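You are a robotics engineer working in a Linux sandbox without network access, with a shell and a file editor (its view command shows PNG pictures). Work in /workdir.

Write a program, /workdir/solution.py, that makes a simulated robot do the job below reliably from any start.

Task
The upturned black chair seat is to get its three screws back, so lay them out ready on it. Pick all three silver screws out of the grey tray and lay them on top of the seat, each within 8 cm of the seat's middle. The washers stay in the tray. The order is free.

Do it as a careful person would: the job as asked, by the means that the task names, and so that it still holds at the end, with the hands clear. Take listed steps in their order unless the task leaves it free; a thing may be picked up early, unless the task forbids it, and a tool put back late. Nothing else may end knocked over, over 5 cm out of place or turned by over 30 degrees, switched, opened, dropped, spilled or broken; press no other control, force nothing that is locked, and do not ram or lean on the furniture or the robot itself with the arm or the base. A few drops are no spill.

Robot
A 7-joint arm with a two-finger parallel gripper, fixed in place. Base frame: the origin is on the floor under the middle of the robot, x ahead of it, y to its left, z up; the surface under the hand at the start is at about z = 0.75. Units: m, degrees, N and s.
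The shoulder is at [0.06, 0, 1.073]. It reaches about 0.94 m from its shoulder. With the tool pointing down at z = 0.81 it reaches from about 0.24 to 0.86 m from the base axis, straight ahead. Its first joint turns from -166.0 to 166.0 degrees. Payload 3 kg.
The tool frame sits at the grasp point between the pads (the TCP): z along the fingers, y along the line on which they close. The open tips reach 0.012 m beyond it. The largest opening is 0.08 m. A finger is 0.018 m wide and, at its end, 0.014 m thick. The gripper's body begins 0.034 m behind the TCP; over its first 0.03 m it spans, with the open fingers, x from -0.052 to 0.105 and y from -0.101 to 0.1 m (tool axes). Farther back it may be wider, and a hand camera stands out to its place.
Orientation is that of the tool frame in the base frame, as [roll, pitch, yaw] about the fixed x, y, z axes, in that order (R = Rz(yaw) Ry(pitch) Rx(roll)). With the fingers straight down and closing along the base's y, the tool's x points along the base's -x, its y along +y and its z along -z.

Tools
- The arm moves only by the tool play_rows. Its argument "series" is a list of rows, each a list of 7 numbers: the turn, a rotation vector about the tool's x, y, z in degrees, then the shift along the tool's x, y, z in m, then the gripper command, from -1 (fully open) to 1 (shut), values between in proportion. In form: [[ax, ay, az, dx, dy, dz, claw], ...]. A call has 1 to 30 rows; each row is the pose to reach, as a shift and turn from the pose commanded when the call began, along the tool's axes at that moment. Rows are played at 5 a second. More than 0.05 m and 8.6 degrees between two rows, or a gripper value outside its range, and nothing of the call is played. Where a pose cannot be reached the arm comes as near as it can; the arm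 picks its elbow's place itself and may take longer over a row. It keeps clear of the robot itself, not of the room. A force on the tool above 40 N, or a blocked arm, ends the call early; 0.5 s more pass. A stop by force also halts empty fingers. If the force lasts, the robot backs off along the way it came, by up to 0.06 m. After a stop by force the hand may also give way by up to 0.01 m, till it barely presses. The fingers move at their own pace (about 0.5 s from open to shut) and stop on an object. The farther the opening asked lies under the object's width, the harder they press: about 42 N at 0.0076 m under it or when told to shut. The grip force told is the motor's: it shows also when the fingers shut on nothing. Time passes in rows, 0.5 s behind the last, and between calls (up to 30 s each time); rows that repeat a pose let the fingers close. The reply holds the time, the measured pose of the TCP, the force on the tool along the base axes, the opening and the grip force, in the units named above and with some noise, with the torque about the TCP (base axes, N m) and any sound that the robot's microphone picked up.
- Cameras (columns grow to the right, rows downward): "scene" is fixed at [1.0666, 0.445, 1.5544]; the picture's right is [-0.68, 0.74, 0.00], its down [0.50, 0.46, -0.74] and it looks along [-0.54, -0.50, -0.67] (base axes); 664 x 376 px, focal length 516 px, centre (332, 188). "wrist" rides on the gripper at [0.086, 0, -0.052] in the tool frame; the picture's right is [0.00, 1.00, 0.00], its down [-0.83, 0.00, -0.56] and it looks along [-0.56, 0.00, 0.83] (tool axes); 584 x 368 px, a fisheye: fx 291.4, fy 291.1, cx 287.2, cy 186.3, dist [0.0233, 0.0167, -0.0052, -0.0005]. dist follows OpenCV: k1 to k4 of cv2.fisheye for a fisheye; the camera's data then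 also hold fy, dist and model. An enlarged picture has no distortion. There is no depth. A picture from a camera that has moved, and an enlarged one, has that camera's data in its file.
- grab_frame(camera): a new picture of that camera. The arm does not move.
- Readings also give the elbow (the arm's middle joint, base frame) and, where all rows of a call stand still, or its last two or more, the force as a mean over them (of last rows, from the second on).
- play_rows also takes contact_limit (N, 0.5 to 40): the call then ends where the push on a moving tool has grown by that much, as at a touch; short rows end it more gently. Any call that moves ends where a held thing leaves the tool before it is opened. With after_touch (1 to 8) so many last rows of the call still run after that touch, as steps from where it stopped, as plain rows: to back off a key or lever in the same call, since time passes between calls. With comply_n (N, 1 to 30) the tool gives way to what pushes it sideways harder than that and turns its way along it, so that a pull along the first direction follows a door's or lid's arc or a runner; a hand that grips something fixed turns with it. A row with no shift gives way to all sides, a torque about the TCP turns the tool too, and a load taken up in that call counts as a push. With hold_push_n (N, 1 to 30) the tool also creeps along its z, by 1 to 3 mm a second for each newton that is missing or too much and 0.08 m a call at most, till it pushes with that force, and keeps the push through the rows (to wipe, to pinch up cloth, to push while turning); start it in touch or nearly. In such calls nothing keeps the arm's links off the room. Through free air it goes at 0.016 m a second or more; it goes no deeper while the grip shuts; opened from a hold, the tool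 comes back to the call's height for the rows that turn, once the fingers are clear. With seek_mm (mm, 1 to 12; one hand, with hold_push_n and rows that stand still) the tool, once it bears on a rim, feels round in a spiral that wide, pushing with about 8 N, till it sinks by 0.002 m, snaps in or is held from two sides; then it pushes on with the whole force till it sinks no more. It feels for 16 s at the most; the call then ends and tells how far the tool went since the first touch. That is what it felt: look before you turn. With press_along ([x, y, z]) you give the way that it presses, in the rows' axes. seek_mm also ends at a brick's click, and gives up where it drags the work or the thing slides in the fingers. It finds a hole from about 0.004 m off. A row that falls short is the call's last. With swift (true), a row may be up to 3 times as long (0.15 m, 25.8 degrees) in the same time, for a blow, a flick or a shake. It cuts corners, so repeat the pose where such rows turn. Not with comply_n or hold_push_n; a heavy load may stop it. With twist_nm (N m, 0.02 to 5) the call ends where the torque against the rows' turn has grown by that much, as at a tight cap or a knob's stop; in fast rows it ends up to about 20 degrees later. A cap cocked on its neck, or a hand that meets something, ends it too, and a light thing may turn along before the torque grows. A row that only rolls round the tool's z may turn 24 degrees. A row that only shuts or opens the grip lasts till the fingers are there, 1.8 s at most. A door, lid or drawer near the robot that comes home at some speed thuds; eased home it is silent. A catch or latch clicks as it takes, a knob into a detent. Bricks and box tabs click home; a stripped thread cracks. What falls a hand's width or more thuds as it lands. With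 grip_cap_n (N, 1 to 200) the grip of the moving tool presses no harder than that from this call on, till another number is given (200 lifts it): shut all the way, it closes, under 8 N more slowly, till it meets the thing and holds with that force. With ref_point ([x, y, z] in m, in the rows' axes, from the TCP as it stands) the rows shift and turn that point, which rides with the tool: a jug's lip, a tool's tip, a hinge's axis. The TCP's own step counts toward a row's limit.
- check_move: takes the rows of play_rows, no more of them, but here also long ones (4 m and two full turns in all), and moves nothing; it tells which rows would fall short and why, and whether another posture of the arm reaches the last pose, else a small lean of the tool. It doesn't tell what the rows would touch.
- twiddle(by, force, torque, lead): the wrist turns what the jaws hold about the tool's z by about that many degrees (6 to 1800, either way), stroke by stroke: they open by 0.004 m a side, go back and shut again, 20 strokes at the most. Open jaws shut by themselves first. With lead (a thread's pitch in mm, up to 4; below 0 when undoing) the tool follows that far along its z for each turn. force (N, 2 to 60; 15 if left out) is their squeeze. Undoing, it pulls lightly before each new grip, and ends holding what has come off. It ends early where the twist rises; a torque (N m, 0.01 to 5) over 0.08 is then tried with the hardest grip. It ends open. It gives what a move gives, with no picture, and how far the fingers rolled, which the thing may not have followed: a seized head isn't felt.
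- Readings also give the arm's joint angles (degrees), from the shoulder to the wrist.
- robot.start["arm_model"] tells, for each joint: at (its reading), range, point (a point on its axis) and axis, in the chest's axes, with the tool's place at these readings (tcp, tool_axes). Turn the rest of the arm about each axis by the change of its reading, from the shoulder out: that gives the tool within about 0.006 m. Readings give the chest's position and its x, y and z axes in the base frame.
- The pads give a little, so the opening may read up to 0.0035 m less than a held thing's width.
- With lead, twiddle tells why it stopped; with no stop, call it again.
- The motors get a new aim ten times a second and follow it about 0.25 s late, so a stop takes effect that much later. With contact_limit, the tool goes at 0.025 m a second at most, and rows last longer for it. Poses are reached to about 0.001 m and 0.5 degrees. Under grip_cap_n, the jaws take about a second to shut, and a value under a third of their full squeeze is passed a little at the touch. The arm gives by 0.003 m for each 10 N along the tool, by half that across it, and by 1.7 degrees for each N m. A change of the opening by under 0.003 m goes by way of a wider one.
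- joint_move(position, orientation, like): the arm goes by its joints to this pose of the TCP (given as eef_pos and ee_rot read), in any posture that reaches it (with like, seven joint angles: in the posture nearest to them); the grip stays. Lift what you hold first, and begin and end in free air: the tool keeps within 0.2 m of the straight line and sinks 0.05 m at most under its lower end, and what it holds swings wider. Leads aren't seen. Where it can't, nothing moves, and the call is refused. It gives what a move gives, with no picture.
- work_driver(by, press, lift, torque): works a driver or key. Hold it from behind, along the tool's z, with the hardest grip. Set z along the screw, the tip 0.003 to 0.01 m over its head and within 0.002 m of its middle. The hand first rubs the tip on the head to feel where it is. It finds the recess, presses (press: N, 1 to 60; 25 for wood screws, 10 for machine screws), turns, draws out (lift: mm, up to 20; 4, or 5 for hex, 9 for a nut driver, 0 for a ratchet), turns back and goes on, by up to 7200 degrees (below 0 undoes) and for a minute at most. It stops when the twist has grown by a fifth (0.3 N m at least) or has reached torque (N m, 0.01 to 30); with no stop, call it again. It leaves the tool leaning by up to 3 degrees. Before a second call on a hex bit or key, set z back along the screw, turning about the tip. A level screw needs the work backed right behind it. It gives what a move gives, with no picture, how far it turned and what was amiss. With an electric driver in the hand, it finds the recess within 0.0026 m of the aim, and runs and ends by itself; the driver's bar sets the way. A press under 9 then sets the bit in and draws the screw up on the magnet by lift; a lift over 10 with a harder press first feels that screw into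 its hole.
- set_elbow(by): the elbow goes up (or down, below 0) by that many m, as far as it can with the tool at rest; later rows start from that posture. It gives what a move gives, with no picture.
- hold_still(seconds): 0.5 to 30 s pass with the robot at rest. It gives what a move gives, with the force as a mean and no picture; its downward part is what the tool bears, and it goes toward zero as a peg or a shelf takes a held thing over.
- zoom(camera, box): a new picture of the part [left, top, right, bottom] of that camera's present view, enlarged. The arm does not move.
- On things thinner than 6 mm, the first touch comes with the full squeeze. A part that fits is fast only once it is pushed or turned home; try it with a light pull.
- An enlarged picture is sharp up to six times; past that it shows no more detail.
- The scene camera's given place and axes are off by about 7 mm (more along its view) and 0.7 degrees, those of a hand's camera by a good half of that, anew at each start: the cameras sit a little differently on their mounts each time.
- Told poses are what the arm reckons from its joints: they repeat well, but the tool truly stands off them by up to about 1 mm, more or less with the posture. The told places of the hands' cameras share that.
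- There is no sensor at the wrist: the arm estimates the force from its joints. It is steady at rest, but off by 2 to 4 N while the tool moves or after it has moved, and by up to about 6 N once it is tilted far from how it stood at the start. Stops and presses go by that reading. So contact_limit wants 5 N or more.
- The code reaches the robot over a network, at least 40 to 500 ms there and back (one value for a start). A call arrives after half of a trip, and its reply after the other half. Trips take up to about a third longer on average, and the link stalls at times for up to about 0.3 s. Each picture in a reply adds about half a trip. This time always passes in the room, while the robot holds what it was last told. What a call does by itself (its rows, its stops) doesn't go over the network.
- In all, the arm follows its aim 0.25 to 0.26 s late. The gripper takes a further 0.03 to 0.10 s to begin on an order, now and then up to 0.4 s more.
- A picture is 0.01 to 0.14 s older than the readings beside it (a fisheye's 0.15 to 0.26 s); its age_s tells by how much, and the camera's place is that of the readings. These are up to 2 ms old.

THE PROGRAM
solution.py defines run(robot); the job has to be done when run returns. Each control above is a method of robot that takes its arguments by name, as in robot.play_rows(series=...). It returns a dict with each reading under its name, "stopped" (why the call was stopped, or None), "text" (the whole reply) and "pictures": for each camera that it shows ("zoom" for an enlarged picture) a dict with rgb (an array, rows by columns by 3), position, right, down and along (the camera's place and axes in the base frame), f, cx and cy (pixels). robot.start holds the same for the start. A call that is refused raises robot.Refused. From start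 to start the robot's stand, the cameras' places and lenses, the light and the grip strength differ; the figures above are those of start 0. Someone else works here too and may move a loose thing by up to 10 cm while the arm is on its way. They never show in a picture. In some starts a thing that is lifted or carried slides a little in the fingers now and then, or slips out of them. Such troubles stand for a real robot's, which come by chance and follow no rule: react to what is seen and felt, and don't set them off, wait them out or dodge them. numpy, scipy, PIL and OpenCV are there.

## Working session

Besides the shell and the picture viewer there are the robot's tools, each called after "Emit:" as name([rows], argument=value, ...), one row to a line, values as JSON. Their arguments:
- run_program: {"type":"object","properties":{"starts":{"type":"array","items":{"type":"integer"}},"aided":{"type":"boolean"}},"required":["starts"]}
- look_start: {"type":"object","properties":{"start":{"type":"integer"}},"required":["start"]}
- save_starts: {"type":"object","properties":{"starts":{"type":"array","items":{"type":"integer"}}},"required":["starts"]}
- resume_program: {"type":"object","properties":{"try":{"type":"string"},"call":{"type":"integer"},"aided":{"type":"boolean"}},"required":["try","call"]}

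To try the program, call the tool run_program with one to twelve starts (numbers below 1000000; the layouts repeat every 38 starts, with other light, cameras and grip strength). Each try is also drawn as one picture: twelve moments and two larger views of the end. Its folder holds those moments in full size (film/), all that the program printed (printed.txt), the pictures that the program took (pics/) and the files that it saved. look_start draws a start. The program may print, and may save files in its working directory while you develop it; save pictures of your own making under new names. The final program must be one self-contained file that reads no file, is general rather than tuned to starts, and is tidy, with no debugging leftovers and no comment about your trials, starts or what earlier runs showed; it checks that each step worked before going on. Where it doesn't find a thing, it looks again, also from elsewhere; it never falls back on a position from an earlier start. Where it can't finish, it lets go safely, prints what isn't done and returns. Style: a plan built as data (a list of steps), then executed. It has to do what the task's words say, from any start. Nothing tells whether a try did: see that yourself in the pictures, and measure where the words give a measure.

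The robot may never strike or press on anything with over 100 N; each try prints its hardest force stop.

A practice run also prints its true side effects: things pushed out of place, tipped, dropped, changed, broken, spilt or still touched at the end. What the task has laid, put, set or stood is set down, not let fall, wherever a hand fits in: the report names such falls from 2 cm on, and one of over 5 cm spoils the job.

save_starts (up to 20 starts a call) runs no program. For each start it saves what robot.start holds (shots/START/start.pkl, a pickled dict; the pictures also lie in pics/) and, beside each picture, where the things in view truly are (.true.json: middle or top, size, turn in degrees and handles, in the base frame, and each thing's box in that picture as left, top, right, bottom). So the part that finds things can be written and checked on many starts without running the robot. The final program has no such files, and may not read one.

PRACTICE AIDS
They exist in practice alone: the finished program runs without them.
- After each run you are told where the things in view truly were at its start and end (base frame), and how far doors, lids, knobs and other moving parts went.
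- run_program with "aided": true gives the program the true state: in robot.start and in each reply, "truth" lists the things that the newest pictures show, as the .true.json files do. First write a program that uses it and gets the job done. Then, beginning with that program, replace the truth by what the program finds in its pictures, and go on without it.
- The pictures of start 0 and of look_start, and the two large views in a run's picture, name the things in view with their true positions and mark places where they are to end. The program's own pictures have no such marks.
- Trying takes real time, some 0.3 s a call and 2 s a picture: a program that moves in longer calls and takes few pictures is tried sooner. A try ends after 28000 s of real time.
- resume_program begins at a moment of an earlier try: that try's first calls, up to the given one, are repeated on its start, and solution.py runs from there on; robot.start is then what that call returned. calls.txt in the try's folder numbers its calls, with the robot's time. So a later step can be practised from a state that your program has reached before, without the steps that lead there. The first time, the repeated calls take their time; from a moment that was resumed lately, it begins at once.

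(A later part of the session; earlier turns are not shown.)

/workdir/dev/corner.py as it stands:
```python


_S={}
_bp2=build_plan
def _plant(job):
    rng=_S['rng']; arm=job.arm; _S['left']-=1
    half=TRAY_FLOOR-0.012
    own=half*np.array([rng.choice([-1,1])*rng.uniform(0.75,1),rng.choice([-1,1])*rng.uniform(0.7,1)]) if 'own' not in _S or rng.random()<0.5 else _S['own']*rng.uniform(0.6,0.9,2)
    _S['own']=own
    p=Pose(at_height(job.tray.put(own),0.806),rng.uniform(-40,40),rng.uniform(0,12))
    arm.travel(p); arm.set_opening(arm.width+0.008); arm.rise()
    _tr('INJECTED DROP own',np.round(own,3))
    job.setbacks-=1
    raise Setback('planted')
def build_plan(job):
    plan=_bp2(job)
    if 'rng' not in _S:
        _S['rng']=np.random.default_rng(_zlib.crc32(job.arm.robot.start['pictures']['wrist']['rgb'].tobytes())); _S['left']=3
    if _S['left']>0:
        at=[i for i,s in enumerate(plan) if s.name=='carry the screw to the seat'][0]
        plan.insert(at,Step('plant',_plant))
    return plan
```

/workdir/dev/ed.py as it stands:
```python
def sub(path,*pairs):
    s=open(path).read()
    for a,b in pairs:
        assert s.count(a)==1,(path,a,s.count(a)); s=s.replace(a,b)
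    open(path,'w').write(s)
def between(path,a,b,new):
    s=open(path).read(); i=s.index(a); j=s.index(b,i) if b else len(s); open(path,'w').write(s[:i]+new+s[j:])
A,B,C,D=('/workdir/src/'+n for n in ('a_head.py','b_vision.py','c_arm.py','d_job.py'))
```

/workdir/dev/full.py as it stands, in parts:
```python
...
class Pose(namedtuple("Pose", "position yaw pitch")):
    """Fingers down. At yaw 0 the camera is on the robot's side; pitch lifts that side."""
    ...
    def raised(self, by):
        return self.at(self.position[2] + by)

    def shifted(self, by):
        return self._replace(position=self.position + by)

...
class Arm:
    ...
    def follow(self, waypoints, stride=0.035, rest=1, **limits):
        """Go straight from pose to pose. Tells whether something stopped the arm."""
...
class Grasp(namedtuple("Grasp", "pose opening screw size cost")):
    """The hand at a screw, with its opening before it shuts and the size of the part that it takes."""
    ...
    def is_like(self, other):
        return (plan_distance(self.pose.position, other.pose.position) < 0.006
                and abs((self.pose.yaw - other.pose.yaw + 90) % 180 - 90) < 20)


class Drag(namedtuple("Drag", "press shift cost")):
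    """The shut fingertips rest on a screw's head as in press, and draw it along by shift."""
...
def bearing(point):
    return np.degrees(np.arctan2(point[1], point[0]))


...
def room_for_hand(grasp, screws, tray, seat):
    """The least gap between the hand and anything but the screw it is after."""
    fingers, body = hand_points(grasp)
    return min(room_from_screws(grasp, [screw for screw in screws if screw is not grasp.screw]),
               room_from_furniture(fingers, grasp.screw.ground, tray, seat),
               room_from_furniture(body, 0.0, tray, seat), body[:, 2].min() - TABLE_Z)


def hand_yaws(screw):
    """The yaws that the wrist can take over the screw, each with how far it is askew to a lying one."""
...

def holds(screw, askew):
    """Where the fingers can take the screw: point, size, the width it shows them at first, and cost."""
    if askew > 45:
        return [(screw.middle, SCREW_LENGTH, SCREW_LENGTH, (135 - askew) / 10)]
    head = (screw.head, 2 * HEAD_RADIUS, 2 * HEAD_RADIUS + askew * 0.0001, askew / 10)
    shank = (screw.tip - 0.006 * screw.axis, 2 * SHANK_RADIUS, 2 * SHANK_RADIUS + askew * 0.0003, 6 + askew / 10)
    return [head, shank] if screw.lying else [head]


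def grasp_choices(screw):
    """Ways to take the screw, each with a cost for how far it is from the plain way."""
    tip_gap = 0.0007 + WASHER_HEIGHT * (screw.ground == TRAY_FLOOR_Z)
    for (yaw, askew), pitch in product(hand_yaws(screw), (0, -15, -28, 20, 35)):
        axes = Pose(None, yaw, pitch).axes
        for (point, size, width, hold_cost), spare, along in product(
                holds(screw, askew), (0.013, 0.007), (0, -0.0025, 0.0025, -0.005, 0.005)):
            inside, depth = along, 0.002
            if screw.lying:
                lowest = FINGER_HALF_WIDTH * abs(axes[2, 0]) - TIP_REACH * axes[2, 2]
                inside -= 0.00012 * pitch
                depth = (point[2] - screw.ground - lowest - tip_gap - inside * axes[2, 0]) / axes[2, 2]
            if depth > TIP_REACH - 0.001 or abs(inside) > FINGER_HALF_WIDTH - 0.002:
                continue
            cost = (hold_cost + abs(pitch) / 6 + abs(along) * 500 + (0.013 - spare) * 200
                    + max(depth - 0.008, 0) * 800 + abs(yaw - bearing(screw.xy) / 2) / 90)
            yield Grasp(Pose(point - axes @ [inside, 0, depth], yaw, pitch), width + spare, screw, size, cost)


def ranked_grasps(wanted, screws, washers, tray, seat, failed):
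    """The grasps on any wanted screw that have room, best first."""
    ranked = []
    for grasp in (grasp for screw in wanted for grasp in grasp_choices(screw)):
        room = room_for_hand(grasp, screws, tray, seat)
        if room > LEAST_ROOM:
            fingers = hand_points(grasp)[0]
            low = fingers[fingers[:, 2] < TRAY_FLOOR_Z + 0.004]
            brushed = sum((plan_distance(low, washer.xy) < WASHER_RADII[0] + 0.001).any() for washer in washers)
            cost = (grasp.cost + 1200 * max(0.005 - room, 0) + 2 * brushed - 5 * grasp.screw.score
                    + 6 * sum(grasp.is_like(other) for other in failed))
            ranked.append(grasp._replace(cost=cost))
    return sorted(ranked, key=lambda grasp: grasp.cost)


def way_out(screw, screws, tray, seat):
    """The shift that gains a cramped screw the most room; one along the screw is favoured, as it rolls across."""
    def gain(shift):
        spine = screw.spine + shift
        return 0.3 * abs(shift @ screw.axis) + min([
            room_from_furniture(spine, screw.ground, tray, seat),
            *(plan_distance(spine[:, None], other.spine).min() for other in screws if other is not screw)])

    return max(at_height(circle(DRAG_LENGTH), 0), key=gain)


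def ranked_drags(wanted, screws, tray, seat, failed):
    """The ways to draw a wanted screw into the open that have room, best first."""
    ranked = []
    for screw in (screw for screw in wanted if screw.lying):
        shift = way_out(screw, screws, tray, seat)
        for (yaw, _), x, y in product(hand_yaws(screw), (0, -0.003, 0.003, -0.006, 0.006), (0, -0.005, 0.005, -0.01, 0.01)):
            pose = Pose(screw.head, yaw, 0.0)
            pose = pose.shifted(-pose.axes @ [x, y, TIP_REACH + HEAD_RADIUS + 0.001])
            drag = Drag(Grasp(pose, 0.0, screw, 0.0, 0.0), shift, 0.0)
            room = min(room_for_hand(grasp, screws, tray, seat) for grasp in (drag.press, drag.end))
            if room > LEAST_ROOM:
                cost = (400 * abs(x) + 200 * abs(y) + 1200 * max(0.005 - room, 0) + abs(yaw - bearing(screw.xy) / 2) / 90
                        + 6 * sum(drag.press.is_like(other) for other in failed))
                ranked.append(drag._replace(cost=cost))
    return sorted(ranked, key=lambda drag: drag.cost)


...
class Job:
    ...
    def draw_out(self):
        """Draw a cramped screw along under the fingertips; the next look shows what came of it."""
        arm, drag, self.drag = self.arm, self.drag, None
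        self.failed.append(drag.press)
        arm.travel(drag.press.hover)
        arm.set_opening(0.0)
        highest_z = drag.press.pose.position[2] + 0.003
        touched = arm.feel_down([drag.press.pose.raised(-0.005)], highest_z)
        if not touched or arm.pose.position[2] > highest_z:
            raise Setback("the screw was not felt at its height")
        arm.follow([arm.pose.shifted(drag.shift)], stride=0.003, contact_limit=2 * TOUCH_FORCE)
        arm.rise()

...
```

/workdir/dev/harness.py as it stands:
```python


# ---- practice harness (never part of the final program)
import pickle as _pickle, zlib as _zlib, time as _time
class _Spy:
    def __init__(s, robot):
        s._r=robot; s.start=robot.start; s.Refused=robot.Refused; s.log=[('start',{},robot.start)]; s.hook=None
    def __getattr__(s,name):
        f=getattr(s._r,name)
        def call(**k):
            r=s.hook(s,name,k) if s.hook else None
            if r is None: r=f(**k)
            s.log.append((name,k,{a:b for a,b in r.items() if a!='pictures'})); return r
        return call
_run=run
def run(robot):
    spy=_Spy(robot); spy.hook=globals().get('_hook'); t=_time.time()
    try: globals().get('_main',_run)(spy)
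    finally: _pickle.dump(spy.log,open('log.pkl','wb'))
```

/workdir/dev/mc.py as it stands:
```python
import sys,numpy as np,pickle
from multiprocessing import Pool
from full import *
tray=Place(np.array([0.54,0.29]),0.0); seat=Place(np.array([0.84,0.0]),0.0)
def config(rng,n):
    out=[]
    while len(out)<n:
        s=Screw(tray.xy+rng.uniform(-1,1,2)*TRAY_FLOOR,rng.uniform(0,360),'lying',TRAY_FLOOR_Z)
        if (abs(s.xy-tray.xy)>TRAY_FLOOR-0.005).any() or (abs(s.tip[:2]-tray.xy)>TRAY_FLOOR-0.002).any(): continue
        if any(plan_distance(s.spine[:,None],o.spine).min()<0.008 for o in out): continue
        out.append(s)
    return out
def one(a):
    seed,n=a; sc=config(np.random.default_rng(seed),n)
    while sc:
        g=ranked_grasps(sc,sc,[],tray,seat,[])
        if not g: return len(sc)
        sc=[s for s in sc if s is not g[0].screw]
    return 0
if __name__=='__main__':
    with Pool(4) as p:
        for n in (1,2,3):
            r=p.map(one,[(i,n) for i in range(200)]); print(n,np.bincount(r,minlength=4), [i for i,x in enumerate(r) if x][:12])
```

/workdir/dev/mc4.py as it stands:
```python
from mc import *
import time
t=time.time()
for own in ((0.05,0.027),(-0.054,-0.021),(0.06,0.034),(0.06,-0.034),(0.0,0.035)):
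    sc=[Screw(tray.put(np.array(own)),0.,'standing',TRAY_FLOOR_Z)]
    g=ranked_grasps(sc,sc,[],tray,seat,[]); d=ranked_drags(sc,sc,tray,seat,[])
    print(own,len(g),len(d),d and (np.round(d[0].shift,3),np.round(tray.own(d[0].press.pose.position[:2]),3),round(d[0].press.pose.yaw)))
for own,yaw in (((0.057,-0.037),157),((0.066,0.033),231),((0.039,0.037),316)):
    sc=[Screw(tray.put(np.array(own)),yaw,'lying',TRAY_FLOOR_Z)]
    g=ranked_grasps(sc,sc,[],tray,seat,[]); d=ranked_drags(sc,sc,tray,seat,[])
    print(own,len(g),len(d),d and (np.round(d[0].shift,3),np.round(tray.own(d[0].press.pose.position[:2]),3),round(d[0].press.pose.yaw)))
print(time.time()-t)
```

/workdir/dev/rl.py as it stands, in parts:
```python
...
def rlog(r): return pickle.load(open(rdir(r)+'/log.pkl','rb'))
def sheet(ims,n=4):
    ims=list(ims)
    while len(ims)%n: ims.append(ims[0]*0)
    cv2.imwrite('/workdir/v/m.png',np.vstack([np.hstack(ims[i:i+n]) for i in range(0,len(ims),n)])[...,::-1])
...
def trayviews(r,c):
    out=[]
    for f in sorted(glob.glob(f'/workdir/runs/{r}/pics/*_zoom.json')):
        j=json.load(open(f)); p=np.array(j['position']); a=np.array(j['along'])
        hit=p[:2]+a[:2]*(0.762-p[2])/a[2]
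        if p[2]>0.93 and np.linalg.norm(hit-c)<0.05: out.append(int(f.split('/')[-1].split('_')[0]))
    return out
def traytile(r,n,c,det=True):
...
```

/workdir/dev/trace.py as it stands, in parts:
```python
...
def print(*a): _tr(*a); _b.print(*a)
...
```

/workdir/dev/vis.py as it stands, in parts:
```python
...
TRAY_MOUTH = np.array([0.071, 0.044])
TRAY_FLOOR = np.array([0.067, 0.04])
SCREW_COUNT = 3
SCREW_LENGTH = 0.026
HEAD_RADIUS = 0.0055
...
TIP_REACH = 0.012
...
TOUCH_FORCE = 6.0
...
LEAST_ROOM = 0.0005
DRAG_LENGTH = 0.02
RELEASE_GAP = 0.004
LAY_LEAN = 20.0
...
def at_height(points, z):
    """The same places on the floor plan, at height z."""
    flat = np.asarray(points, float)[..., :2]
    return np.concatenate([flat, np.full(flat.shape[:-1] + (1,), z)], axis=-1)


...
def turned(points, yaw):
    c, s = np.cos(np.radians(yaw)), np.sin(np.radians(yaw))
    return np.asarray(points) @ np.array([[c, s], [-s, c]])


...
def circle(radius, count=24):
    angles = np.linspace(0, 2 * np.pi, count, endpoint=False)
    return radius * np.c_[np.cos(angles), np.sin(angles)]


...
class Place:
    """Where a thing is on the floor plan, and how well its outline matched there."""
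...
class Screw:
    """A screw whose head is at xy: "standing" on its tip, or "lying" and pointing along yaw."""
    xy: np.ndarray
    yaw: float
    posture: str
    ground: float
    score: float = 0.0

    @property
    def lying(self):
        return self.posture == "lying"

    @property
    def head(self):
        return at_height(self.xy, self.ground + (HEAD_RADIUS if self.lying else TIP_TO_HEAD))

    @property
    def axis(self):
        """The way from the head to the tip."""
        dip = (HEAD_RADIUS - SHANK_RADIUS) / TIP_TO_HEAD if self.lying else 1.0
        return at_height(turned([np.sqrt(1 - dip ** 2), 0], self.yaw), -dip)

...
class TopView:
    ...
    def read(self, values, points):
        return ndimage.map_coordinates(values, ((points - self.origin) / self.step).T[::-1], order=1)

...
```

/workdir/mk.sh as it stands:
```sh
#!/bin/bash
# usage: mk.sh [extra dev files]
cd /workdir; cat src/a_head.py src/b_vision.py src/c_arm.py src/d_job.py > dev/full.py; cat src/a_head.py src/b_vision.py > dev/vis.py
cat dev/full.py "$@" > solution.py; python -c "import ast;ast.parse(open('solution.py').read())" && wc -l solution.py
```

```bash
cd /workdir/dev && python - <<'E'
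from ed import *
sub(A,('TRAY_FLOOR = np.array([0.067, 0.04])','TRAY_FLOOR = np.array([0.068, 0.041])'))
sub(B,('''    @property
    def axis(self):''','''    @property
    def top(self):
        return at_height(self.xy, self.ground + (2 * HEAD_RADIUS if self.lying else SCREW_LENGTH))

    @property
    def axis(self):'''))
between(C,'def ranked_drags',None,'''def ranked_drags(wanted, screws, tray, seat, failed):
    """The ways to draw a wanted screw into the open that have room, best first. A standing one tips over."""
    ranked = []
    for screw in wanted:
        shift = way_out(screw, screws, tray, seat)
        for (yaw, _), x, y in product(hand_yaws(screw), np.linspace(-0.006, 0.006, 5), np.linspace(-0.01, 0.01, 5)):
            over = Pose(screw.top, yaw, 0.0)
            press = Grasp(over.shifted(-over.axes @ [x, y, TIP_REACH + 0.001]), 0.0, screw, 0.0, 0.0)
            drag = Drag(press, shift, 400 * abs(x) + 200 * abs(y) + wrist_cost(yaw, screw))
            room = min(room_for_hand(grasp, screws, tray, seat) for grasp in (press, drag.end))
            if room > LEAST_ROOM:
                ranked.append(drag._replace(cost=drag.cost + risk(press, room, failed)))
    return sorted(ranked, key=lambda drag: drag.cost)
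''')
sub(C,('''def holds(screw, askew):''','''def wrist_cost(yaw, screw):
    return abs(yaw - bearing(screw.xy) / 2) / 90


def risk(grasp, room, failed):
    """The cost of little room, of a poor sighting and of like tries that came to nothing."""
    return 1200 * max(0.005 - room, 0) - 5 * grasp.screw.score + 6 * sum(grasp.is_like(other) for other in failed)


def holds(screw, askew):'''),
('''+ max(depth - 0.008, 0) * 800 + abs(yaw - bearing(screw.xy) / 2) / 90)''','''+ max(depth - 0.008, 0) * 800 + wrist_cost(yaw, screw))'''),
('''            cost = (grasp.cost + 1200 * max(0.005 - room, 0) + 2 * brushed - 5 * grasp.screw.score
                    + 6 * sum(grasp.is_like(other) for other in failed))
            ranked.append(grasp._replace(cost=cost))
''','''            ranked.append(grasp._replace(cost=grasp.cost + 2 * brushed + risk(grasp, room, failed)))
'''))
sub('corner.py',('0.806),rng.uniform(-40,40),rng.uniform(0,12))','0.816),rng.uniform(-40,40),rng.uniform(0,8))'))
E
cd ..; ./mk.sh dev/trace.py dev/corner.py dev/harness.py; cd dev; python mc4.py
```

```text
1268 solution.py
(0.05, 0.027) 0 223 (array([-0.014, -0.014,  0.   ]), array([0.05 , 0.022]), 0)
(-0.054, -0.021) 0 252 (array([0.017, 0.01 , 0.   ]), array([-0.054, -0.021]), 0)
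(0.06, 0.034) 0 11 (array([-0.014, -0.014,  0.   ]), array([0.05 , 0.028]), 90)
(0.06, -0.034) 0 11 (array([-0.014,  0.014,  0.   ]), array([ 0.05 , -0.028]), 90)
(0.0, 0.035) 0 51 (array([-0.  , -0.02,  0.  ]), array([0.   , 0.029]), 90)
(0.057, -0.037) 0 0 []
(0.066, 0.033) 0 0 []
(0.039, 0.037) 0 0 []
8.609200716018677
```

```bash
cd /workdir/dev && python - <<'E'
from ed import *
sub(C,('''        for (yaw, _), x, y in product(hand_yaws(screw), np.linspace(-0.006, 0.006, 5), np.linspace(-0.01, 0.01, 5)):
''','''        for (yaw, _), x, y in product(hand_yaws(screw), *(np.linspace(-most, most, 7) for most in (0.008, 0.013))):
'''))
sub(D,('drag.press.pose.raised(-0.005)','drag.press.pose.raised(-0.007)'))
E
cd ..; ./mk.sh dev/trace.py dev/corner.py dev/harness.py; cd dev; python mc4.py
```

```text
1268 solution.py
(0.05, 0.027) 0 439 (array([-0.014, -0.014,  0.   ]), array([0.046, 0.027]), 90)
(-0.054, -0.021) 0 487 (array([0.017, 0.01 , 0.   ]), array([-0.054, -0.021]), 0)
(0.06, 0.034) 0 45 (array([-0.014, -0.014,  0.   ]), array([0.055, 0.021]), 0)
(0.06, -0.034) 0 43 (array([-0.014,  0.014,  0.   ]), array([ 0.055, -0.021]), 0)
(0.0, 0.035) 0 192 (array([-0.  , -0.02,  0.  ]), array([0.   , 0.022]), 0)
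(0.057, -0.037) 0 0 []
(0.066, 0.033) 0 1 (array([-0.017, -0.01 ,  0.   ]), array([0.054, 0.023]), -19)
(0.039, 0.037) 0 19 (array([-0.01 , -0.017,  0.   ]), array([0.035, 0.024]), -4)
12.426591873168945
```

Emit:
run_program(starts=[122,125,126,128,129,130], aided=true)

```text
start 122: the program ran to its end; ended at 547 s after 264 calls; force stops 0; side effects: none; picture: runs/018_start122/film.png
truly, at the start (base frame, m): screw middle [0.425, 0.255, 0.775], turned -90.0 degrees; chair seat centre top [0.793, -0.083, 0.83], turned -90.0 degrees; screw middle [0.445, 0.255, 0.775], turned -90.0 degrees; screw middle [0.465, 0.245, 0.775], turned -90.0 degrees; washer middle [0.493, 0.239, 0.763], turned -50.0 degrees; washer middle [0.476, 0.253, 0.763], turned -70.0 degrees; screw tray middle [0.45, 0.25, 0.77], turned -90.0 degrees; washer middle [0.408, 0.246, 0.763], turned -30.0 degrees; chair seat middle [0.778, -0.068, 0.79], turned -90.0 degrees; washer middle [0.767, 0.217, 0.751], turned -90.0 degrees; cross-head screwdriver middle [0.616, 0.3, 0.764], turned -95.0 degrees
truly, at the end (base frame, m): screw middle [0.773, -0.034, 0.834], turned -110.0 degrees; chair seat centre top [0.793, -0.083, 0.83], turned -90.0 degrees; screw middle [0.768, -0.111, 0.834], turned 89.0 degrees; screw middle [0.772, -0.07, 0.834], turned 94.0 degrees; chair seat middle [0.778, -0.068, 0.79], turned -90.0 degrees; flat screwdriver middle [0.768, -0.342, 0.764], turned 6.0 degrees
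truly, parts that move: rocking housing turns from 0 (shut) to 12 (open) degrees: -0 at the start, -0 to -0 on the way, -0 at the end; tension knob turns from 0 (shut) to 2160 (open) degrees: 720 at the start, 720 to 720 on the way, 720 at the end
Setback in 'plant': planted
Setback in 'plant': planted
Setback in 'plant': planted
Setback in 'find a screw': the fingers have no room round the screw
Setback in 'approach the screw': the screw is not where it was seen
Setback in 'find a screw': the fingers have no room round the screw
Setback in 'find a screw': the fingers have no room round the screw
Setback in 'find a screw': the fingers have no room round the screw
Setback in 'find a screw': the fingers have no room round the screw
Setback in 'find a screw': the fingers have no room round the screw
Setback in 'find a screw': the fingers have no room round the screw
Setback in 'find a screw': the fingers have no room round the screw
Setback in 'find a screw': the fingers have no room round the screw
Setback in 'find a screw': the fingers have no room round the screw
Done: 3 screws lie on the seat, 4.6, 0.6, 3.1 cm from its middle.

start 125: the program ran to its end; ended at 480 s after 211 calls; force stops 0; side effects: none; picture: runs/018_start125/film.png
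truly, at the start (base frame, m): screw middle [0.475, 0.305, 0.775], turned -90.0 degrees; chair seat centre top [0.843, -0.033, 0.83], turned -90.0 degrees; screw middle [0.495, 0.305, 0.775], turned -90.0 degrees; screw middle [0.515, 0.295, 0.775], turned -90.0 degrees; washer middle [0.458, 0.296, 0.763], turned -30.0 degrees; screw tray middle [0.5, 0.3, 0.77], turned -90.0 degrees; washer middle [0.543, 0.289, 0.763], turned -50.0 degrees; washer middle [0.526, 0.303, 0.763], turned -70.0 degrees
truly, at the end (base frame, m): screw middle [0.821, -0.02, 0.834], turned -78.0 degrees; chair seat centre top [0.843, -0.033, 0.83], turned -90.0 degrees; screw middle [0.823, 0.013, 0.834], turned 109.0 degrees; screw middle [0.822, -0.057, 0.834], turned 113.0 degrees; chair seat middle [0.828, -0.018, 0.79], turned -90.0 degrees; flat screwdriver middle [0.818, -0.292, 0.764], turned 6.0 degrees; washer middle [0.817, 0.266, 0.751], turned -90.0 degrees
truly, parts that move: rocking housing turns from 0 (shut) to 12 (open) degrees: -0 at the start, -0 to -0 on the way, -0 at the end; tension knob turns from 0 (shut) to 2160 (open) degrees: 720 at the start, 720 to 720 on the way, 720 at the end
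Setback in 'plant': planted
Setback in 'plant': planted
Setback in 'plant': planted
Setback in 'find a screw': the fingers have no room round the screw
Setback in 'find a screw': the fingers have no room round the screw
Setback in 'find a screw': the fingers have no room round the screw
Setback in 'find a screw': the fingers have no room round the screw
Setback in 'find a screw': the fingers have no room round the screw
Setback in 'find a screw': the fingers have no room round the screw
Done: 3 screws lie on the seat, 4.1, 0.6, 3.1 cm from its middle.

start 126: the program ran to its end; ended at 368 s after 181 calls; force stops 0; side effects: none; picture: runs/018_start126/film.png
truly, at the start (base frame, m): screw middle [0.425, 0.255, 0.775], turned -90.0 degrees; chair seat centre top [0.793, -0.083, 0.83], turned -90.0 degrees; screw middle [0.445, 0.255, 0.775], turned -90.0 degrees; screw middle [0.465, 0.245, 0.775], turned -90.0 degrees; flat screwdriver middle [0.768, -0.342, 0.764], turned 6.0 degrees; chair seat middle [0.778, -0.068, 0.79], turned -90.0 degrees
truly, at the end (base frame, m): screw middle [0.77, -0.07, 0.834], turned -104.0 degrees; chair seat centre top [0.793, -0.083, 0.83], turned -90.0 degrees; screw middle [0.772, -0.034, 0.834], turned -102.0 degrees; screw middle [0.767, -0.101, 0.834], turned -87.0 degrees; chair seat middle [0.778, -0.068, 0.79], turned -90.0 degrees; flat screwdriver middle [0.768, -0.342, 0.764], turned 6.0 degrees; washer middle [0.767, 0.216, 0.751], turned -90.0 degrees
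truly, parts that move: rocking housing turns from 0 (shut) to 12 (open) degrees: -0 at the start, -0 to -0 on the way, -0 at the end; tension knob turns from 0 (shut) to 2160 (open) degrees: 720 at the start, 720 to 720 on the way, 720 at the end
Setback in 'plant': planted
Setback in 'plant': planted
Setback in 'plant': planted
Setback in 'find a screw': the fingers have no room round the screw
Setback in 'find a screw': the fingers have no room round the screw
Setback in 'find a screw': the fingers have no room round the screw
Done: 3 screws lie on the seat, 3.6, 0.7, 3.3 cm from its middle.

start 128: the program ran to its end; ended at 629 s after 279 calls; force stops 0; side effects: none; picture: runs/018_start128/film.png
truly, at the start (base frame, m): screw middle [0.475, 0.355, 0.775], turned -90.0 degrees; chair seat centre top [0.843, 0.017, 0.83], turned -90.0 degrees; screw middle [0.495, 0.355, 0.775], turned -90.0 degrees; screw middle [0.515, 0.345, 0.775], turned -90.0 degrees; washer middle [0.458, 0.346, 0.763], turned -30.0 degrees; screw tray middle [0.5, 0.35, 0.77], turned -90.0 degrees; washer middle [0.526, 0.353, 0.763], turned -70.0 degrees
truly, at the end (base frame, m): screw middle [0.452, 0.322, 0.766], turned 38.0 degrees; chair seat centre top [0.843, 0.017, 0.83], turned -90.0 degrees; screw middle [0.83, -0.009, 0.834], turned -81.0 degrees; screw middle [0.823, 0.031, 0.834], turned -87.0 degrees; screw tray middle [0.5, 0.35, 0.77], turned -90.0 degrees; washer middle [0.543, 0.339, 0.763], turned -50.0 degrees; washer middle [0.526, 0.353, 0.763], turned -70.0 degrees; washer middle [0.458, 0.346, 0.763], turned -30.0 degrees; cross-head screwdriver middle [0.666, 0.4, 0.764], turned -95.0 degrees; washer middle [0.817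, 0.316, 0.751], turned -90.0 degrees
truly, parts that move: rocking housing turns from 0 (shut) to 12 (open) degrees: -0 at the start, -0 to -0 on the way, -0 at the end; tension knob turns from 0 (shut) to 2160 (open) degrees: 720 at the start, 720 to 720 on the way, 720 at the end
Setback in 'plant': planted
Setback in 'plant': planted
Setback in 'plant': planted
Setback in 'find a screw': the fingers have no room round the screw
Setback in 'grip the screw': the fingers did not close on one screw
Setback in 'find a screw': the fingers have no room round the screw
Setback in 'find a screw': the fingers have no room round the screw
Setback in 'find a screw': the fingers have no room round the screw
Setback in 'find a screw': the fingers have no room round the screw
Setback in 'find a screw': the fingers have no room round the screw
Setback in 'grip the screw': the fingers met something on their way in
Setback in 'find a screw': the fingers have no room round the screw
Setback in 'find a screw': the fingers have no room round the screw
Setback in 'find a screw': the fingers have no room round the screw
Setback in 'find a screw': the fingers have no room round the screw
Setback in 'find a screw': the fingers have no room round the screw
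Setback in 'grip the screw': the fingers met something on their way in
Setback in 'find a screw': the fingers have no room round the screw
Not done: 2 of 3 screws are laid; gave up at 'find a screw'.

start 129: the program ran to its end; ended at 1016 s after 491 calls; force stops 0; side effects: none; picture: runs/018_start129/film.png
truly, at the start (base frame, m): screw middle [0.475, 0.305, 0.775], turned -90.0 degrees; chair seat centre top [0.843, -0.033, 0.83], turned -90.0 degrees; screw middle [0.495, 0.305, 0.775], turned -90.0 degrees; screw middle [0.515, 0.295, 0.775], turned -90.0 degrees
truly, at the end (base frame, m): screw middle [0.822, -0.02, 0.834], turned 101.0 degrees; chair seat centre top [0.843, -0.033, 0.83], turned -90.0 degrees; screw middle [0.819, 0.012, 0.834], turned 118.0 degrees; screw middle [0.823, -0.053, 0.834], turned 75.0 degrees; chair seat middle [0.828, -0.018, 0.79], turned -90.0 degrees; flat screwdriver middle [0.818, -0.292, 0.764], turned 6.0 degrees; washer middle [0.817, 0.266, 0.751], turned -90.0 degrees
truly, parts that move: rocking housing turns from 0 (shut) to 12 (open) degrees: -0 at the start, -0 to -0 on the way, -0 at the end; tension knob turns from 0 (shut) to 2160 (open) degrees: 720 at the start, 720 to 720 on the way, 720 at the end; gas lift column slides from 0 (shut) to 100 (open) mm: 100 at the start, 100 to 100 on the way, 100 at the end
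Setback in 'plant': planted
Setback in 'plant': planted
Setback in 'plant': planted
Setback in 'grip the screw': the fingers met something on their way in
Setback in 'find a screw': the fingers have no room round the screw
Setback in 'grip the screw': the fingers met something on their way in
Setback in 'approach the screw': the screw is not where it was seen
Setback in 'find a screw': no screw to be seen that the fingers can get at
Setback in 'grip the screw': the fingers met something on their way in
Setback in 'grip the screw': the fingers met something on their way in
Setback in 'find a screw': no screw to be seen that the fingers can get at
Setback in 'find a screw': no screw to be seen that the fingers can get at
Setback in 'grip the screw': the fingers met something on their way in
Setback in 'grip the screw': the fingers met something on their way in
Setback in 'grip the screw': the fingers did not close on one screw
Done: 3 screws lie on the seat, 3.6, 0.5, 3.1 cm from its middle.

start 130: the program ran to its end; ended at 629 s after 261 calls; force stops 0; side effects: screw was let fall 3 cm into its place; picture: runs/018_start130/film.png
truly, at the start (base frame, m): screw middle [0.425, 0.305, 0.775], turned -90.0 degrees; chair seat centre top [0.793, -0.033, 0.83], turned -90.0 degrees; screw middle [0.445, 0.305, 0.775], turned -90.0 degrees; screw middle [0.465, 0.295, 0.775], turned -90.0 degrees; chair seat middle [0.778, -0.018, 0.79], turned -90.0 degrees; washer middle [0.493, 0.289, 0.763], turned -50.0 degrees; screw tray middle [0.45, 0.3, 0.77], turned -90.0 degrees; washer middle [0.408, 0.296, 0.763], turned -30.0 degrees; washer middle [0.476, 0.303, 0.763], turned -70.0 degrees
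truly, at the end (base frame, m): screw middle [0.773, 0.02, 0.834], turned 116.0 degrees; chair seat centre top [0.793, -0.033, 0.83], turned -90.0 degrees; screw middle [0.774, -0.05, 0.834], turned -174.0 degrees; screw middle [0.478, 0.267, 0.766], turned -124.0 degrees; screw tray middle [0.45, 0.3, 0.77], turned -90.0 degrees; washer middle [0.472, 0.293, 0.763], turned -74.0 degrees; washer middle [0.499, 0.298, 0.763], turned -50.0 degrees; washer middle [0.408, 0.296, 0.763], turned -30.0 degrees; cross-head screwdriver middle [0.616, 0.35, 0.764], turned -95.0 degrees; washer middle [0.767, 0.266, 0.751], turned -90.0 degrees
truly, parts that move: rocking housing turns from 0 (shut) to 12 (open) degrees: -0 at the start, -0 to -0 on the way, -0 at the end; tension knob turns from 0 (shut) to 2160 (open) degrees: 720 at the start, 720 to 720 on the way, 720 at the end
Setback in 'plant': planted
Setback in 'plant': planted
Setback in 'plant': planted
Setback in 'find a screw': the fingers have no room round the screw
Setback in 'find a screw': the fingers have no room round the screw
Setback in 'find a screw': the fingers have no room round the screw
Setback in 'find a screw': the fingers have no room round the screw
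Setback in 'find a screw': the fingers have no room round the screw
Setback in 'find a screw': the fingers have no room round the screw
Setback in 'find a screw': the fingers have no room round the screw
Setback in 'find a screw': the fingers have no room round the screw
Setback in 'find a screw': the fingers have no room round the screw
Setback in 'find a screw': the fingers have no room round the screw
Setback in 'find a screw': the fingers have no room round the screw
Setback in 'find a screw': the fingers have no room round the screw
Setback in 'find a screw': the fingers have no room round the screw
Setback in 'find a screw': the fingers have no room round the screw
Setback in 'find a screw': the fingers have no room round the screw
Not done: 2 of 3 screws are laid; gave up at 'find a screw'.
```

```bash
cd /workdir && for s in 130 128 122; do echo == $s; grep -E "DRAG|draw_out|lying| grip " runs/018_start$s/trace.txt | sed -E 's/ w 0\.0[0-9]+\]/]/; s/find_screw [0-9]+s tcp \[[^]]*\]//' | cut -c1-170 | tail -n +4 | grep -v draw_out | head -24; done
```

```text
== 130
[68 ] lying [0.4714 0.2955 0.7664] yaw 241 s 0.51 grasp yaw 101 p 0 open 0.028 size 0.011 cost 10.2
[74 grip 0s tcp [0.475 0.309 0.776]] 
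[94 ] lying [0.4761 0.2822 0.7664] yaw 7 s 0.67 grasp yaw -73 p 0 open 0.039 size 0.026 cost 14.4
[100 grip 0s tcp [0.474 0.288 0.776]] 
[120 ] DRAG head [0.4958 0.2625] yaw 155 own [ 0.046 -0.038] shift [-0.005  0.019  0.   ] hand [0.4969 0.2755 0.786 ] -5
[130 ] DRAG head [0.496  0.2674] yaw 159 own [ 0.046 -0.033] shift [-0.005  0.019  0.   ] hand [0.4908 0.2804 0.786 ] -1
[140 ] DRAG head [0.493  0.2633] yaw 152 own [ 0.044 -0.037] shift [-0.005  0.019  0.   ] hand [0.4902 0.2783 0.786 ] 42
[150 ] DRAG head [0.4924 0.2639] yaw 153 own [ 0.043 -0.036] shift [-0.005  0.019  0.   ] hand [0.4913 0.2792 0.786 ] -27
[160 ] DRAG head [0.4931 0.2638] yaw 154 own [ 0.044 -0.036] shift [-0.005  0.019  0.   ] hand [0.4841 0.2762 0.786 ] 4
[170 ] DRAG head [0.4918 0.2645] yaw 154 own [ 0.042 -0.036] shift [-0.005  0.019  0.   ] hand [0.4982 0.2744 0.786 ] -76
[180 ] DRAG head [0.4921 0.2639] yaw 154 own [ 0.043 -0.036] shift [-0.005  0.019  0.   ] hand [0.484  0.2768 0.786 ] 64
[190 ] DRAG head [0.4919 0.2643] yaw 153 own [ 0.041 -0.036] shift [-0.005  0.019  0.   ] hand [0.4901 0.2721 0.786 ] -77
[200 ] DRAG head [0.4922 0.2644] yaw 154 own [ 0.043 -0.036] shift [-0.005  0.019  0.   ] hand [0.4977 0.2773 0.786 ] -46
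[210 ] DRAG head [0.4918 0.2647] yaw 155 own [ 0.042 -0.036] shift [-0.005  0.019  0.   ] hand [0.4906 0.2777 0.786 ] 5
[220 ] DRAG head [0.4913 0.2642] yaw 153 own [ 0.041 -0.036] shift [-0.005  0.019  0.   ] hand [0.4909 0.2795 0.786 ] 33
[230 ] DRAG head [0.491 0.265] yaw 152 own [ 0.041 -0.035] shift [-0.005  0.019  0.   ] hand [0.4843 0.2765 0.786 ] 42
[240 ] DRAG head [0.4892 0.2621] yaw 149 own [ 0.039 -0.038] shift [-0.005  0.019  0.   ] hand [0.484  0.2752 0.786 ] -1
[250 ] DRAG head [0.489  0.2626] yaw 150 own [ 0.039 -0.038] shift [-0.005  0.019  0.   ] hand [0.4884 0.2779 0.786 ] -30
[260 ] DRAG head [0.4872 0.2627] yaw 151 own [ 0.037 -0.038] shift [-0.005  0.019  0.   ] hand [0.4985 0.2729 0.786 ] -79
== 128
[68 ] lying [0.5321 0.3285 0.7664] yaw 335 s 0.56 grasp yaw -65 p 0 open 0.028 size 0.011 cost 8.0
[74 grip 0s tcp [0.522 0.335 0.776]] 
[94 ] lying [0.4636 0.3261 0.7664] yaw 54 s 0.47 grasp yaw 54 p 0 open 0.019 size 0.006 cost 11.6
[100 grip 0s tcp [0.471 0.336 0.777]] 
[120 ] DRAG head [0.4472 0.3292] yaw 3 own [-0.053 -0.021] shift [0.017 0.01  0.   ] hand [0.4472 0.3292 0.801 ] 0
[129 ] lying [0.4614 0.3297 0.7664] yaw 199 s 0.63 grasp yaw 59 p 0 open 0.022 size 0.011 cost 6.4
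[138 grip 0s tcp [0.472 0.335 0.89 ]] 
[145 ] DRAG head [0.4554 0.3113] yaw 128 own [-0.044 -0.038] shift [0.01  0.017 0.   ] hand [0.4558 0.3242 0.786 ] -2
[158 ] DRAG head [0.4384 0.323 ] yaw 344 own [-0.061 -0.027] shift [0.014 0.014 0.   ] hand [0.4514 0.324  0.786 ] 94
[168 ] DRAG head [0.4554 0.3115] yaw 127 own [-0.044 -0.038] shift [0.01  0.017 0.   ] hand [0.4558 0.3195 0.786 ] 87
[178 ] DRAG head [0.458  0.3161] yaw 140 own [-0.042 -0.034] shift [0.014 0.014 0.   ] hand [0.4604 0.3288 0.786 ] -10
[188 ] DRAG head [0.4589 0.3145] yaw 141 own [-0.041 -0.036] shift [0.01  0.017 0.   ] hand [0.4631 0.3225 0.786 ] 91
[198 ] lying [0.4514 0.3211 0.7664] yaw 131 s 0.65 grasp yaw 91 p 0 open 0.022 size 0.011 cost 17.1
[206 grip 0s tcp [0.458 0.318 0.89 ]] 
[213 ] DRAG head [0.4578 0.3126] yaw 131 own [-0.042 -0.037] shift [0.01  0.017 0.   ] hand [0.4655 0.3258 0.786 ] 1
[223 ] DRAG head [0.4576 0.3145] yaw 135 own [-0.042 -0.035] shift [0.01  0.017 0.   ] hand [0.4595 0.3297 0.786 ] 25
[233 ] DRAG head [0.4572 0.3123] yaw 126 own [-0.042 -0.038] shift [0.01  0.017 0.   ] hand [0.4535 0.3271 0.786 ] 46
[243 ] DRAG head [0.4578 0.3146] yaw 133 own [-0.042 -0.035] shift [0.01  0.017 0.   ] hand [0.4704 0.3231 0.786 ] 93
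[253 ] DRAG head [0.4577 0.3152] yaw 140 own [-0.042 -0.035] shift [0.014 0.014 0.   ] hand [0.4532 0.3275 0.786 ] 20
[263 ] lying [0.4526 0.3239 0.7664] yaw 134 s 0.71 grasp yaw 94 p 0 open 0.022 size 0.011 cost 27.5
[271 grip 0s tcp [0.459 0.322 0.89 ]] 
[278 ] DRAG head [0.4609 0.3166] yaw 139 own [-0.04  -0.034] shift [0.01  0.017 0.   ] hand [0.4631 0.3305 0.786 ] -31
== 122
[68 ] lying [0.4152 0.2706 0.7664] yaw 213 s 0.60 grasp yaw 73 p 0 open 0.028 size 0.011 cost 5.9
[74 grip 0s tcp [0.422 0.271 0.777]] 
[94 ] lying [0.4058 0.2552 0.7664] yaw 110 s 0.66 grasp yaw 20 p 0 open 0.039 size 0.026 cost 10.3
[100 grip 0s tcp [0.409 0.256 0.776]] 
[120 ] DRAG head [0.4036 0.2202] yaw 103 own [-0.047 -0.03 ] shift [0.01  0.017 0.   ] hand [0.4032 0.2289 0.786 ] 3
[130 ] lying [0.4019 0.2388 0.7664] yaw 110 s 0.71 grasp yaw -30 p 0 open 0.025 size 0.006 cost 19.4
[141 ] DRAG head [0.4049 0.228 ] yaw 106 own [-0.046 -0.023] shift [0.014 0.014 0.   ] hand [0.4049 0.228  0.786 ] 76
[151 ] DRAG head [0.4037 0.2297] yaw 105 own [-0.046 -0.021] shift [0.017 0.01  0.   ] hand [0.4037 0.2297 0.786 ] -65
[162 ] DRAG head [0.391  0.2291] yaw 101 own [-0.059 -0.022] shift [0.019 0.005 0.   ] hand [0.3963 0.2292 0.786 ] 1
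[172 ] DRAG head [0.3865 0.2293] yaw 86 own [-0.064 -0.022] shift [0.019 0.005 0.   ] hand [0.3997 0.231  0.786 ] 86
[182 ] DRAG head [0.3903 0.229 ] yaw 98 own [-0.06  -0.021] shift [0.019 0.005 0.   ] hand [0.3986 0.2374 0.786 ] -2
[192 ] DRAG head [0.3864 0.2308] yaw 86 own [-0.064 -0.021] shift [0.019 0.005 0.   ] hand [0.3954 0.2432 0.786 ] -4
[202 ] DRAG head [0.3906 0.23  ] yaw 97 own [-0.06  -0.021] shift [0.019 0.005 0.   ] hand [0.4014 0.2348 0.786 ] -23
[212 ] DRAG head [0.387  0.2309] yaw 86 own [-0.063 -0.02 ] shift [0.019 0.005 0.   ] hand [0.3995 0.2345 0.786 ] -74
[222 ] DRAG head [0.39   0.2299] yaw 91 own [-0.06 -0.02] shift [0.017 0.01  0.   ] hand [0.4041 0.2358 0.786 ] 81
[232 ] lying [0.3873 0.2414 0.7664] yaw 90 s 0.59 grasp yaw -0 p 0 open 0.033 size 0.026 cost 20.3
[238 grip 0s tcp [0.393 0.242 0.777]] 
```

```bash
cd /workdir/dev && python - <<'E'
from rl import *
L=rlog('018_start130')
k=0
for i,(n,a,r) in enumerate(L):
    if n=='play_rows' and 'contact_limit' in a and r['width']<0.002:
        print(i,a['contact_limit'],len(a['series']),r['eef_pos'],r['wrist_force'],r['stopped'] and r['stopped'][:60]); k+=1
        if k>17: break
ims=[]
for r,c,ks in (('018_start130',(0.45,0.3),(5,7,9,12,15,18)),):
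    ns=trayviews(r,np.array(c)); print(r,ns)
    ims+=[traytile(r,ns[k],c) for k in ks if k<len(ns)]
sheet(ims,3)
E
```

```text
123 6.0 20 [0.4972, 0.2756, 0.7853] [-0.5, 1.8, 1.6] None
124 6.0 3 [0.4976, 0.2761, 0.7848] [-0.4, 0.7, 3.2] stopped in row 2: the force on the tool changed by as much a
125 12.0 8 [0.4914, 0.2945, 0.7845] [-0.6, -0.4, 0.9] None
133 6.0 20 [0.4909, 0.2806, 0.7852] [-1.0, -0.2, 2.5] None
134 6.0 3 [0.4911, 0.2818, 0.7849] [-0.5, 0.2, 2.4] stopped in row 3: the force on the tool changed by as much a
135 12.0 8 [0.4862, 0.3003, 0.7848] [-1.0, -1.7, 0.4] None
143 6.0 20 [0.4908, 0.2786, 0.7872] [-2.1, 0.2, 0.9] None
144 6.0 4 [0.4902, 0.2787, 0.7851] [-2.1, -0.3, 2.4] stopped in row 3: the force on the tool changed by as much a
145 12.0 8 [0.4838, 0.2969, 0.7851] [0.0, -0.7, 1.2] None
153 6.0 20 [0.4915, 0.2792, 0.7853] [-1.8, -0.1, 3.3] None
154 6.0 3 [0.492, 0.2796, 0.785] [-2.0, -0.2, 3.7] stopped in row 3: the force on the tool changed by as much a
155 12.0 8 [0.4865, 0.2989, 0.7848] [-0.9, -2.2, 0.7] None
163 6.0 20 [0.4838, 0.2771, 0.7878] [-1.2, -0.6, 0.5] None
164 6.0 4 [0.4855, 0.2762, 0.785] [-2.2, 1.0, 1.8] stopped in row 3: the force on the tool changed by as much a
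165 12.0 8 [0.4793, 0.2951, 0.7849] [-1.7, -0.7, -1.7] None
173 6.0 20 [0.4978, 0.275, 0.7871] [-1.9, 1.4, 1.7] None
174 6.0 4 [0.4996, 0.2747, 0.7852] [-1.4, 0.3, 2.2] stopped in row 4: the force on the tool changed by as much a
175 12.0 8 [0.4946, 0.2938, 0.7844] [-1.9, -0.7, -0.9] None
018_start130 [15, 38, 61, 83, 113, 143, 155, 166, 178, 189, 200, 212, 223, 234, 245, 256, 267, 277, 288, 299]
018_start130 143 lying [ 0.046 -0.037] 155 0.762 0.84
018_start130 166 lying [ 0.043 -0.037] 153 0.762 0.88
018_start130 189 lying [ 0.043 -0.036] 154 0.762 0.81
018_start130 223 lying [ 0.042 -0.036] 153 0.762 0.74
018_start130 256 lying [ 0.041 -0.036] 154 0.762 0.85
018_start130 288 lying [ 0.039 -0.038] 150 0.762 0.75
```

View /workdir/v/m.png

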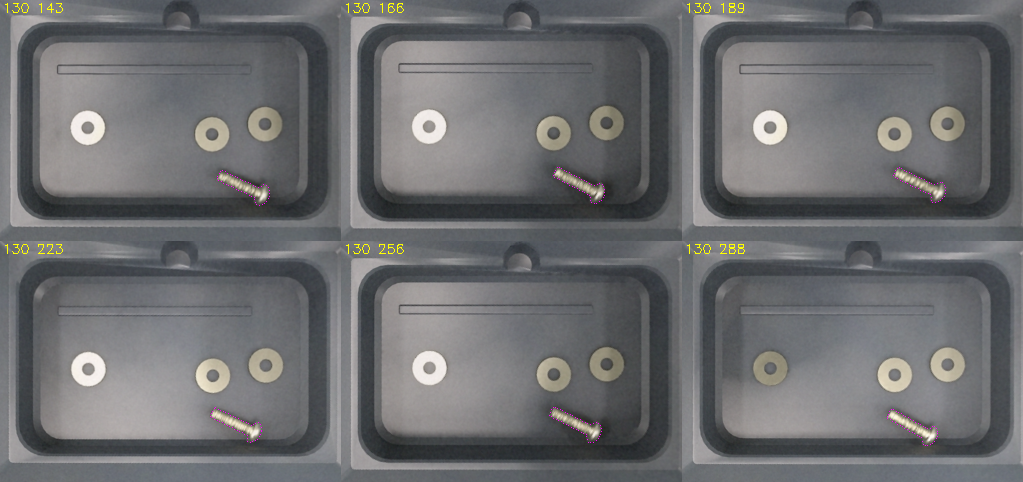

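```bash
cd /workdir/dev && python - <<'E'
from ed import *
between(C,'def way_out',None,'''def ways_out(screw, screws, tray, seat):
    """Shifts for a cramped screw, each with how many grasps it would give. A lying screw slides only lengthwise."""
    others = [other for other in screws if other is not screw]
    lengthwise = turned([(length, 0) for length in (-0.03, -0.015, 0.015, 0.03)], screw.yaw)
    for shift in lengthwise if screw.lying else circle(0.02, 8):
        moved = replace(screw, xy=screw.xy + shift)
        yield at_height(shift, 0), len(ranked_grasps([moved], others, [], tray, seat, []))


def presses(screw):
    """Ways to rest the shut fingertips on the head, each with a cost for how near their edge that is."""
    for (yaw, _), x, y in product(hand_yaws(screw), *(np.linspace(-most, most, 5) for most in (0.008, 0.013))):
        over = Pose(screw.top, yaw, 0.0)
        yield Grasp(over.shifted(-over.axes @ [x, y, TIP_REACH + 0.001]), 0.0, screw, 0.0,
                    400 * abs(x) + 200 * abs(y) + wrist_cost(yaw, screw))


def ranked_drags(wanted, screws, tray, seat, failed):
    """The ways to draw a wanted screw into the open that have room, best first. A standing one tips over."""
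    ranked = []
    for screw in wanted:
        starts = [(press, room_for_hand(press, screws, tray, seat)) for press in presses(screw)]
        for (shift, grasps), (press, room) in product(ways_out(screw, screws, tray, seat), starts):
            drag = Drag(press, shift, press.cost + risk(press, room, failed) - 3 * np.log1p(grasps))
            if room > LEAST_ROOM and room_for_hand(drag.end, [], tray, seat) > LEAST_ROOM:
                ranked.append(drag)
    return sorted(ranked, key=lambda drag: drag.cost)
''')
sub(A,('DRAG_LENGTH = 0.02\n',''))
sub(D,('''        arm.follow([arm.pose.shifted(drag.shift)], stride=0.003, contact_limit=2 * TOUCH_FORCE)
''','''        pressing = arm.pose.raised(-0.001)
        arm.follow([pressing, pressing.shifted(drag.shift)], stride=0.003, contact_limit=2 * TOUCH_FORCE)
'''))
s=open('mc.py').read().replace("tray=Place(np.array([0.54,0.29]),0.0); seat=Place(np.array([0.84,0.0]),0.0)","tray=Place(np.array([0.5,0.3]),0.0); seat=Place(np.array([0.828,-0.018]),0.0)"); open('mc.py','w').write(s)
s=open('mc4.py').read().replace("((0.039,0.037),316))","((0.039,0.037),316),((0.043,-0.036),154),((-0.042,-0.037),131),((-0.06,-0.021),98),((-0.046,-0.023),106))"); open('mc4.py','w').write(s)
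E
cd ..; ./mk.sh dev/trace.py dev/corner.py dev/harness.py; cd dev; python mc4.py
```

```text
1271 solution.py
(0.05, 0.027) 0 677 (array([-0.014, -0.014,  0.   ]), array([0.051, 0.021]), 10)
(-0.054, -0.021) 0 784 (array([0.014, 0.014, 0.   ]), array([-0.054, -0.021]), 0)
(0.06, 0.034) 0 69 (array([-0.  , -0.02,  0.  ]), array([0.052, 0.021]), 0)
(0.06, -0.034) 0 63 (array([0.  , 0.02, 0.  ]), array([ 0.052, -0.021]), 0)
(0.0, 0.035) 2 560 (array([-0.  , -0.02,  0.  ]), array([0.   , 0.022]), 0)
(0.057, -0.037) 0 4 (array([-0.028,  0.012,  0.   ]), array([ 0.05 , -0.024]), -3)
(0.066, 0.033) 0 6 (array([-0.019, -0.023,  0.   ]), array([0.056, 0.021]), -9)
(0.039, 0.037) 0 51 (array([ 0.011, -0.01 ,  0.   ]), array([0.038, 0.024]), -4)
(0.043, -0.036) 0 68 (array([-0.027,  0.013,  0.   ]), array([ 0.042, -0.023]), 4)
(-0.042, -0.037) 0 54 (array([-0.01 ,  0.011,  0.   ]), array([-0.042, -0.024]), 1)
(-0.06, -0.021) 0 144 (array([-0.002,  0.015,  0.   ]), array([-0.047, -0.024]), 78)
(-0.046, -0.023) 0 580 (array([-0.004,  0.014,  0.   ]), array([-0.046, -0.023]), 76)
45.97504162788391
```

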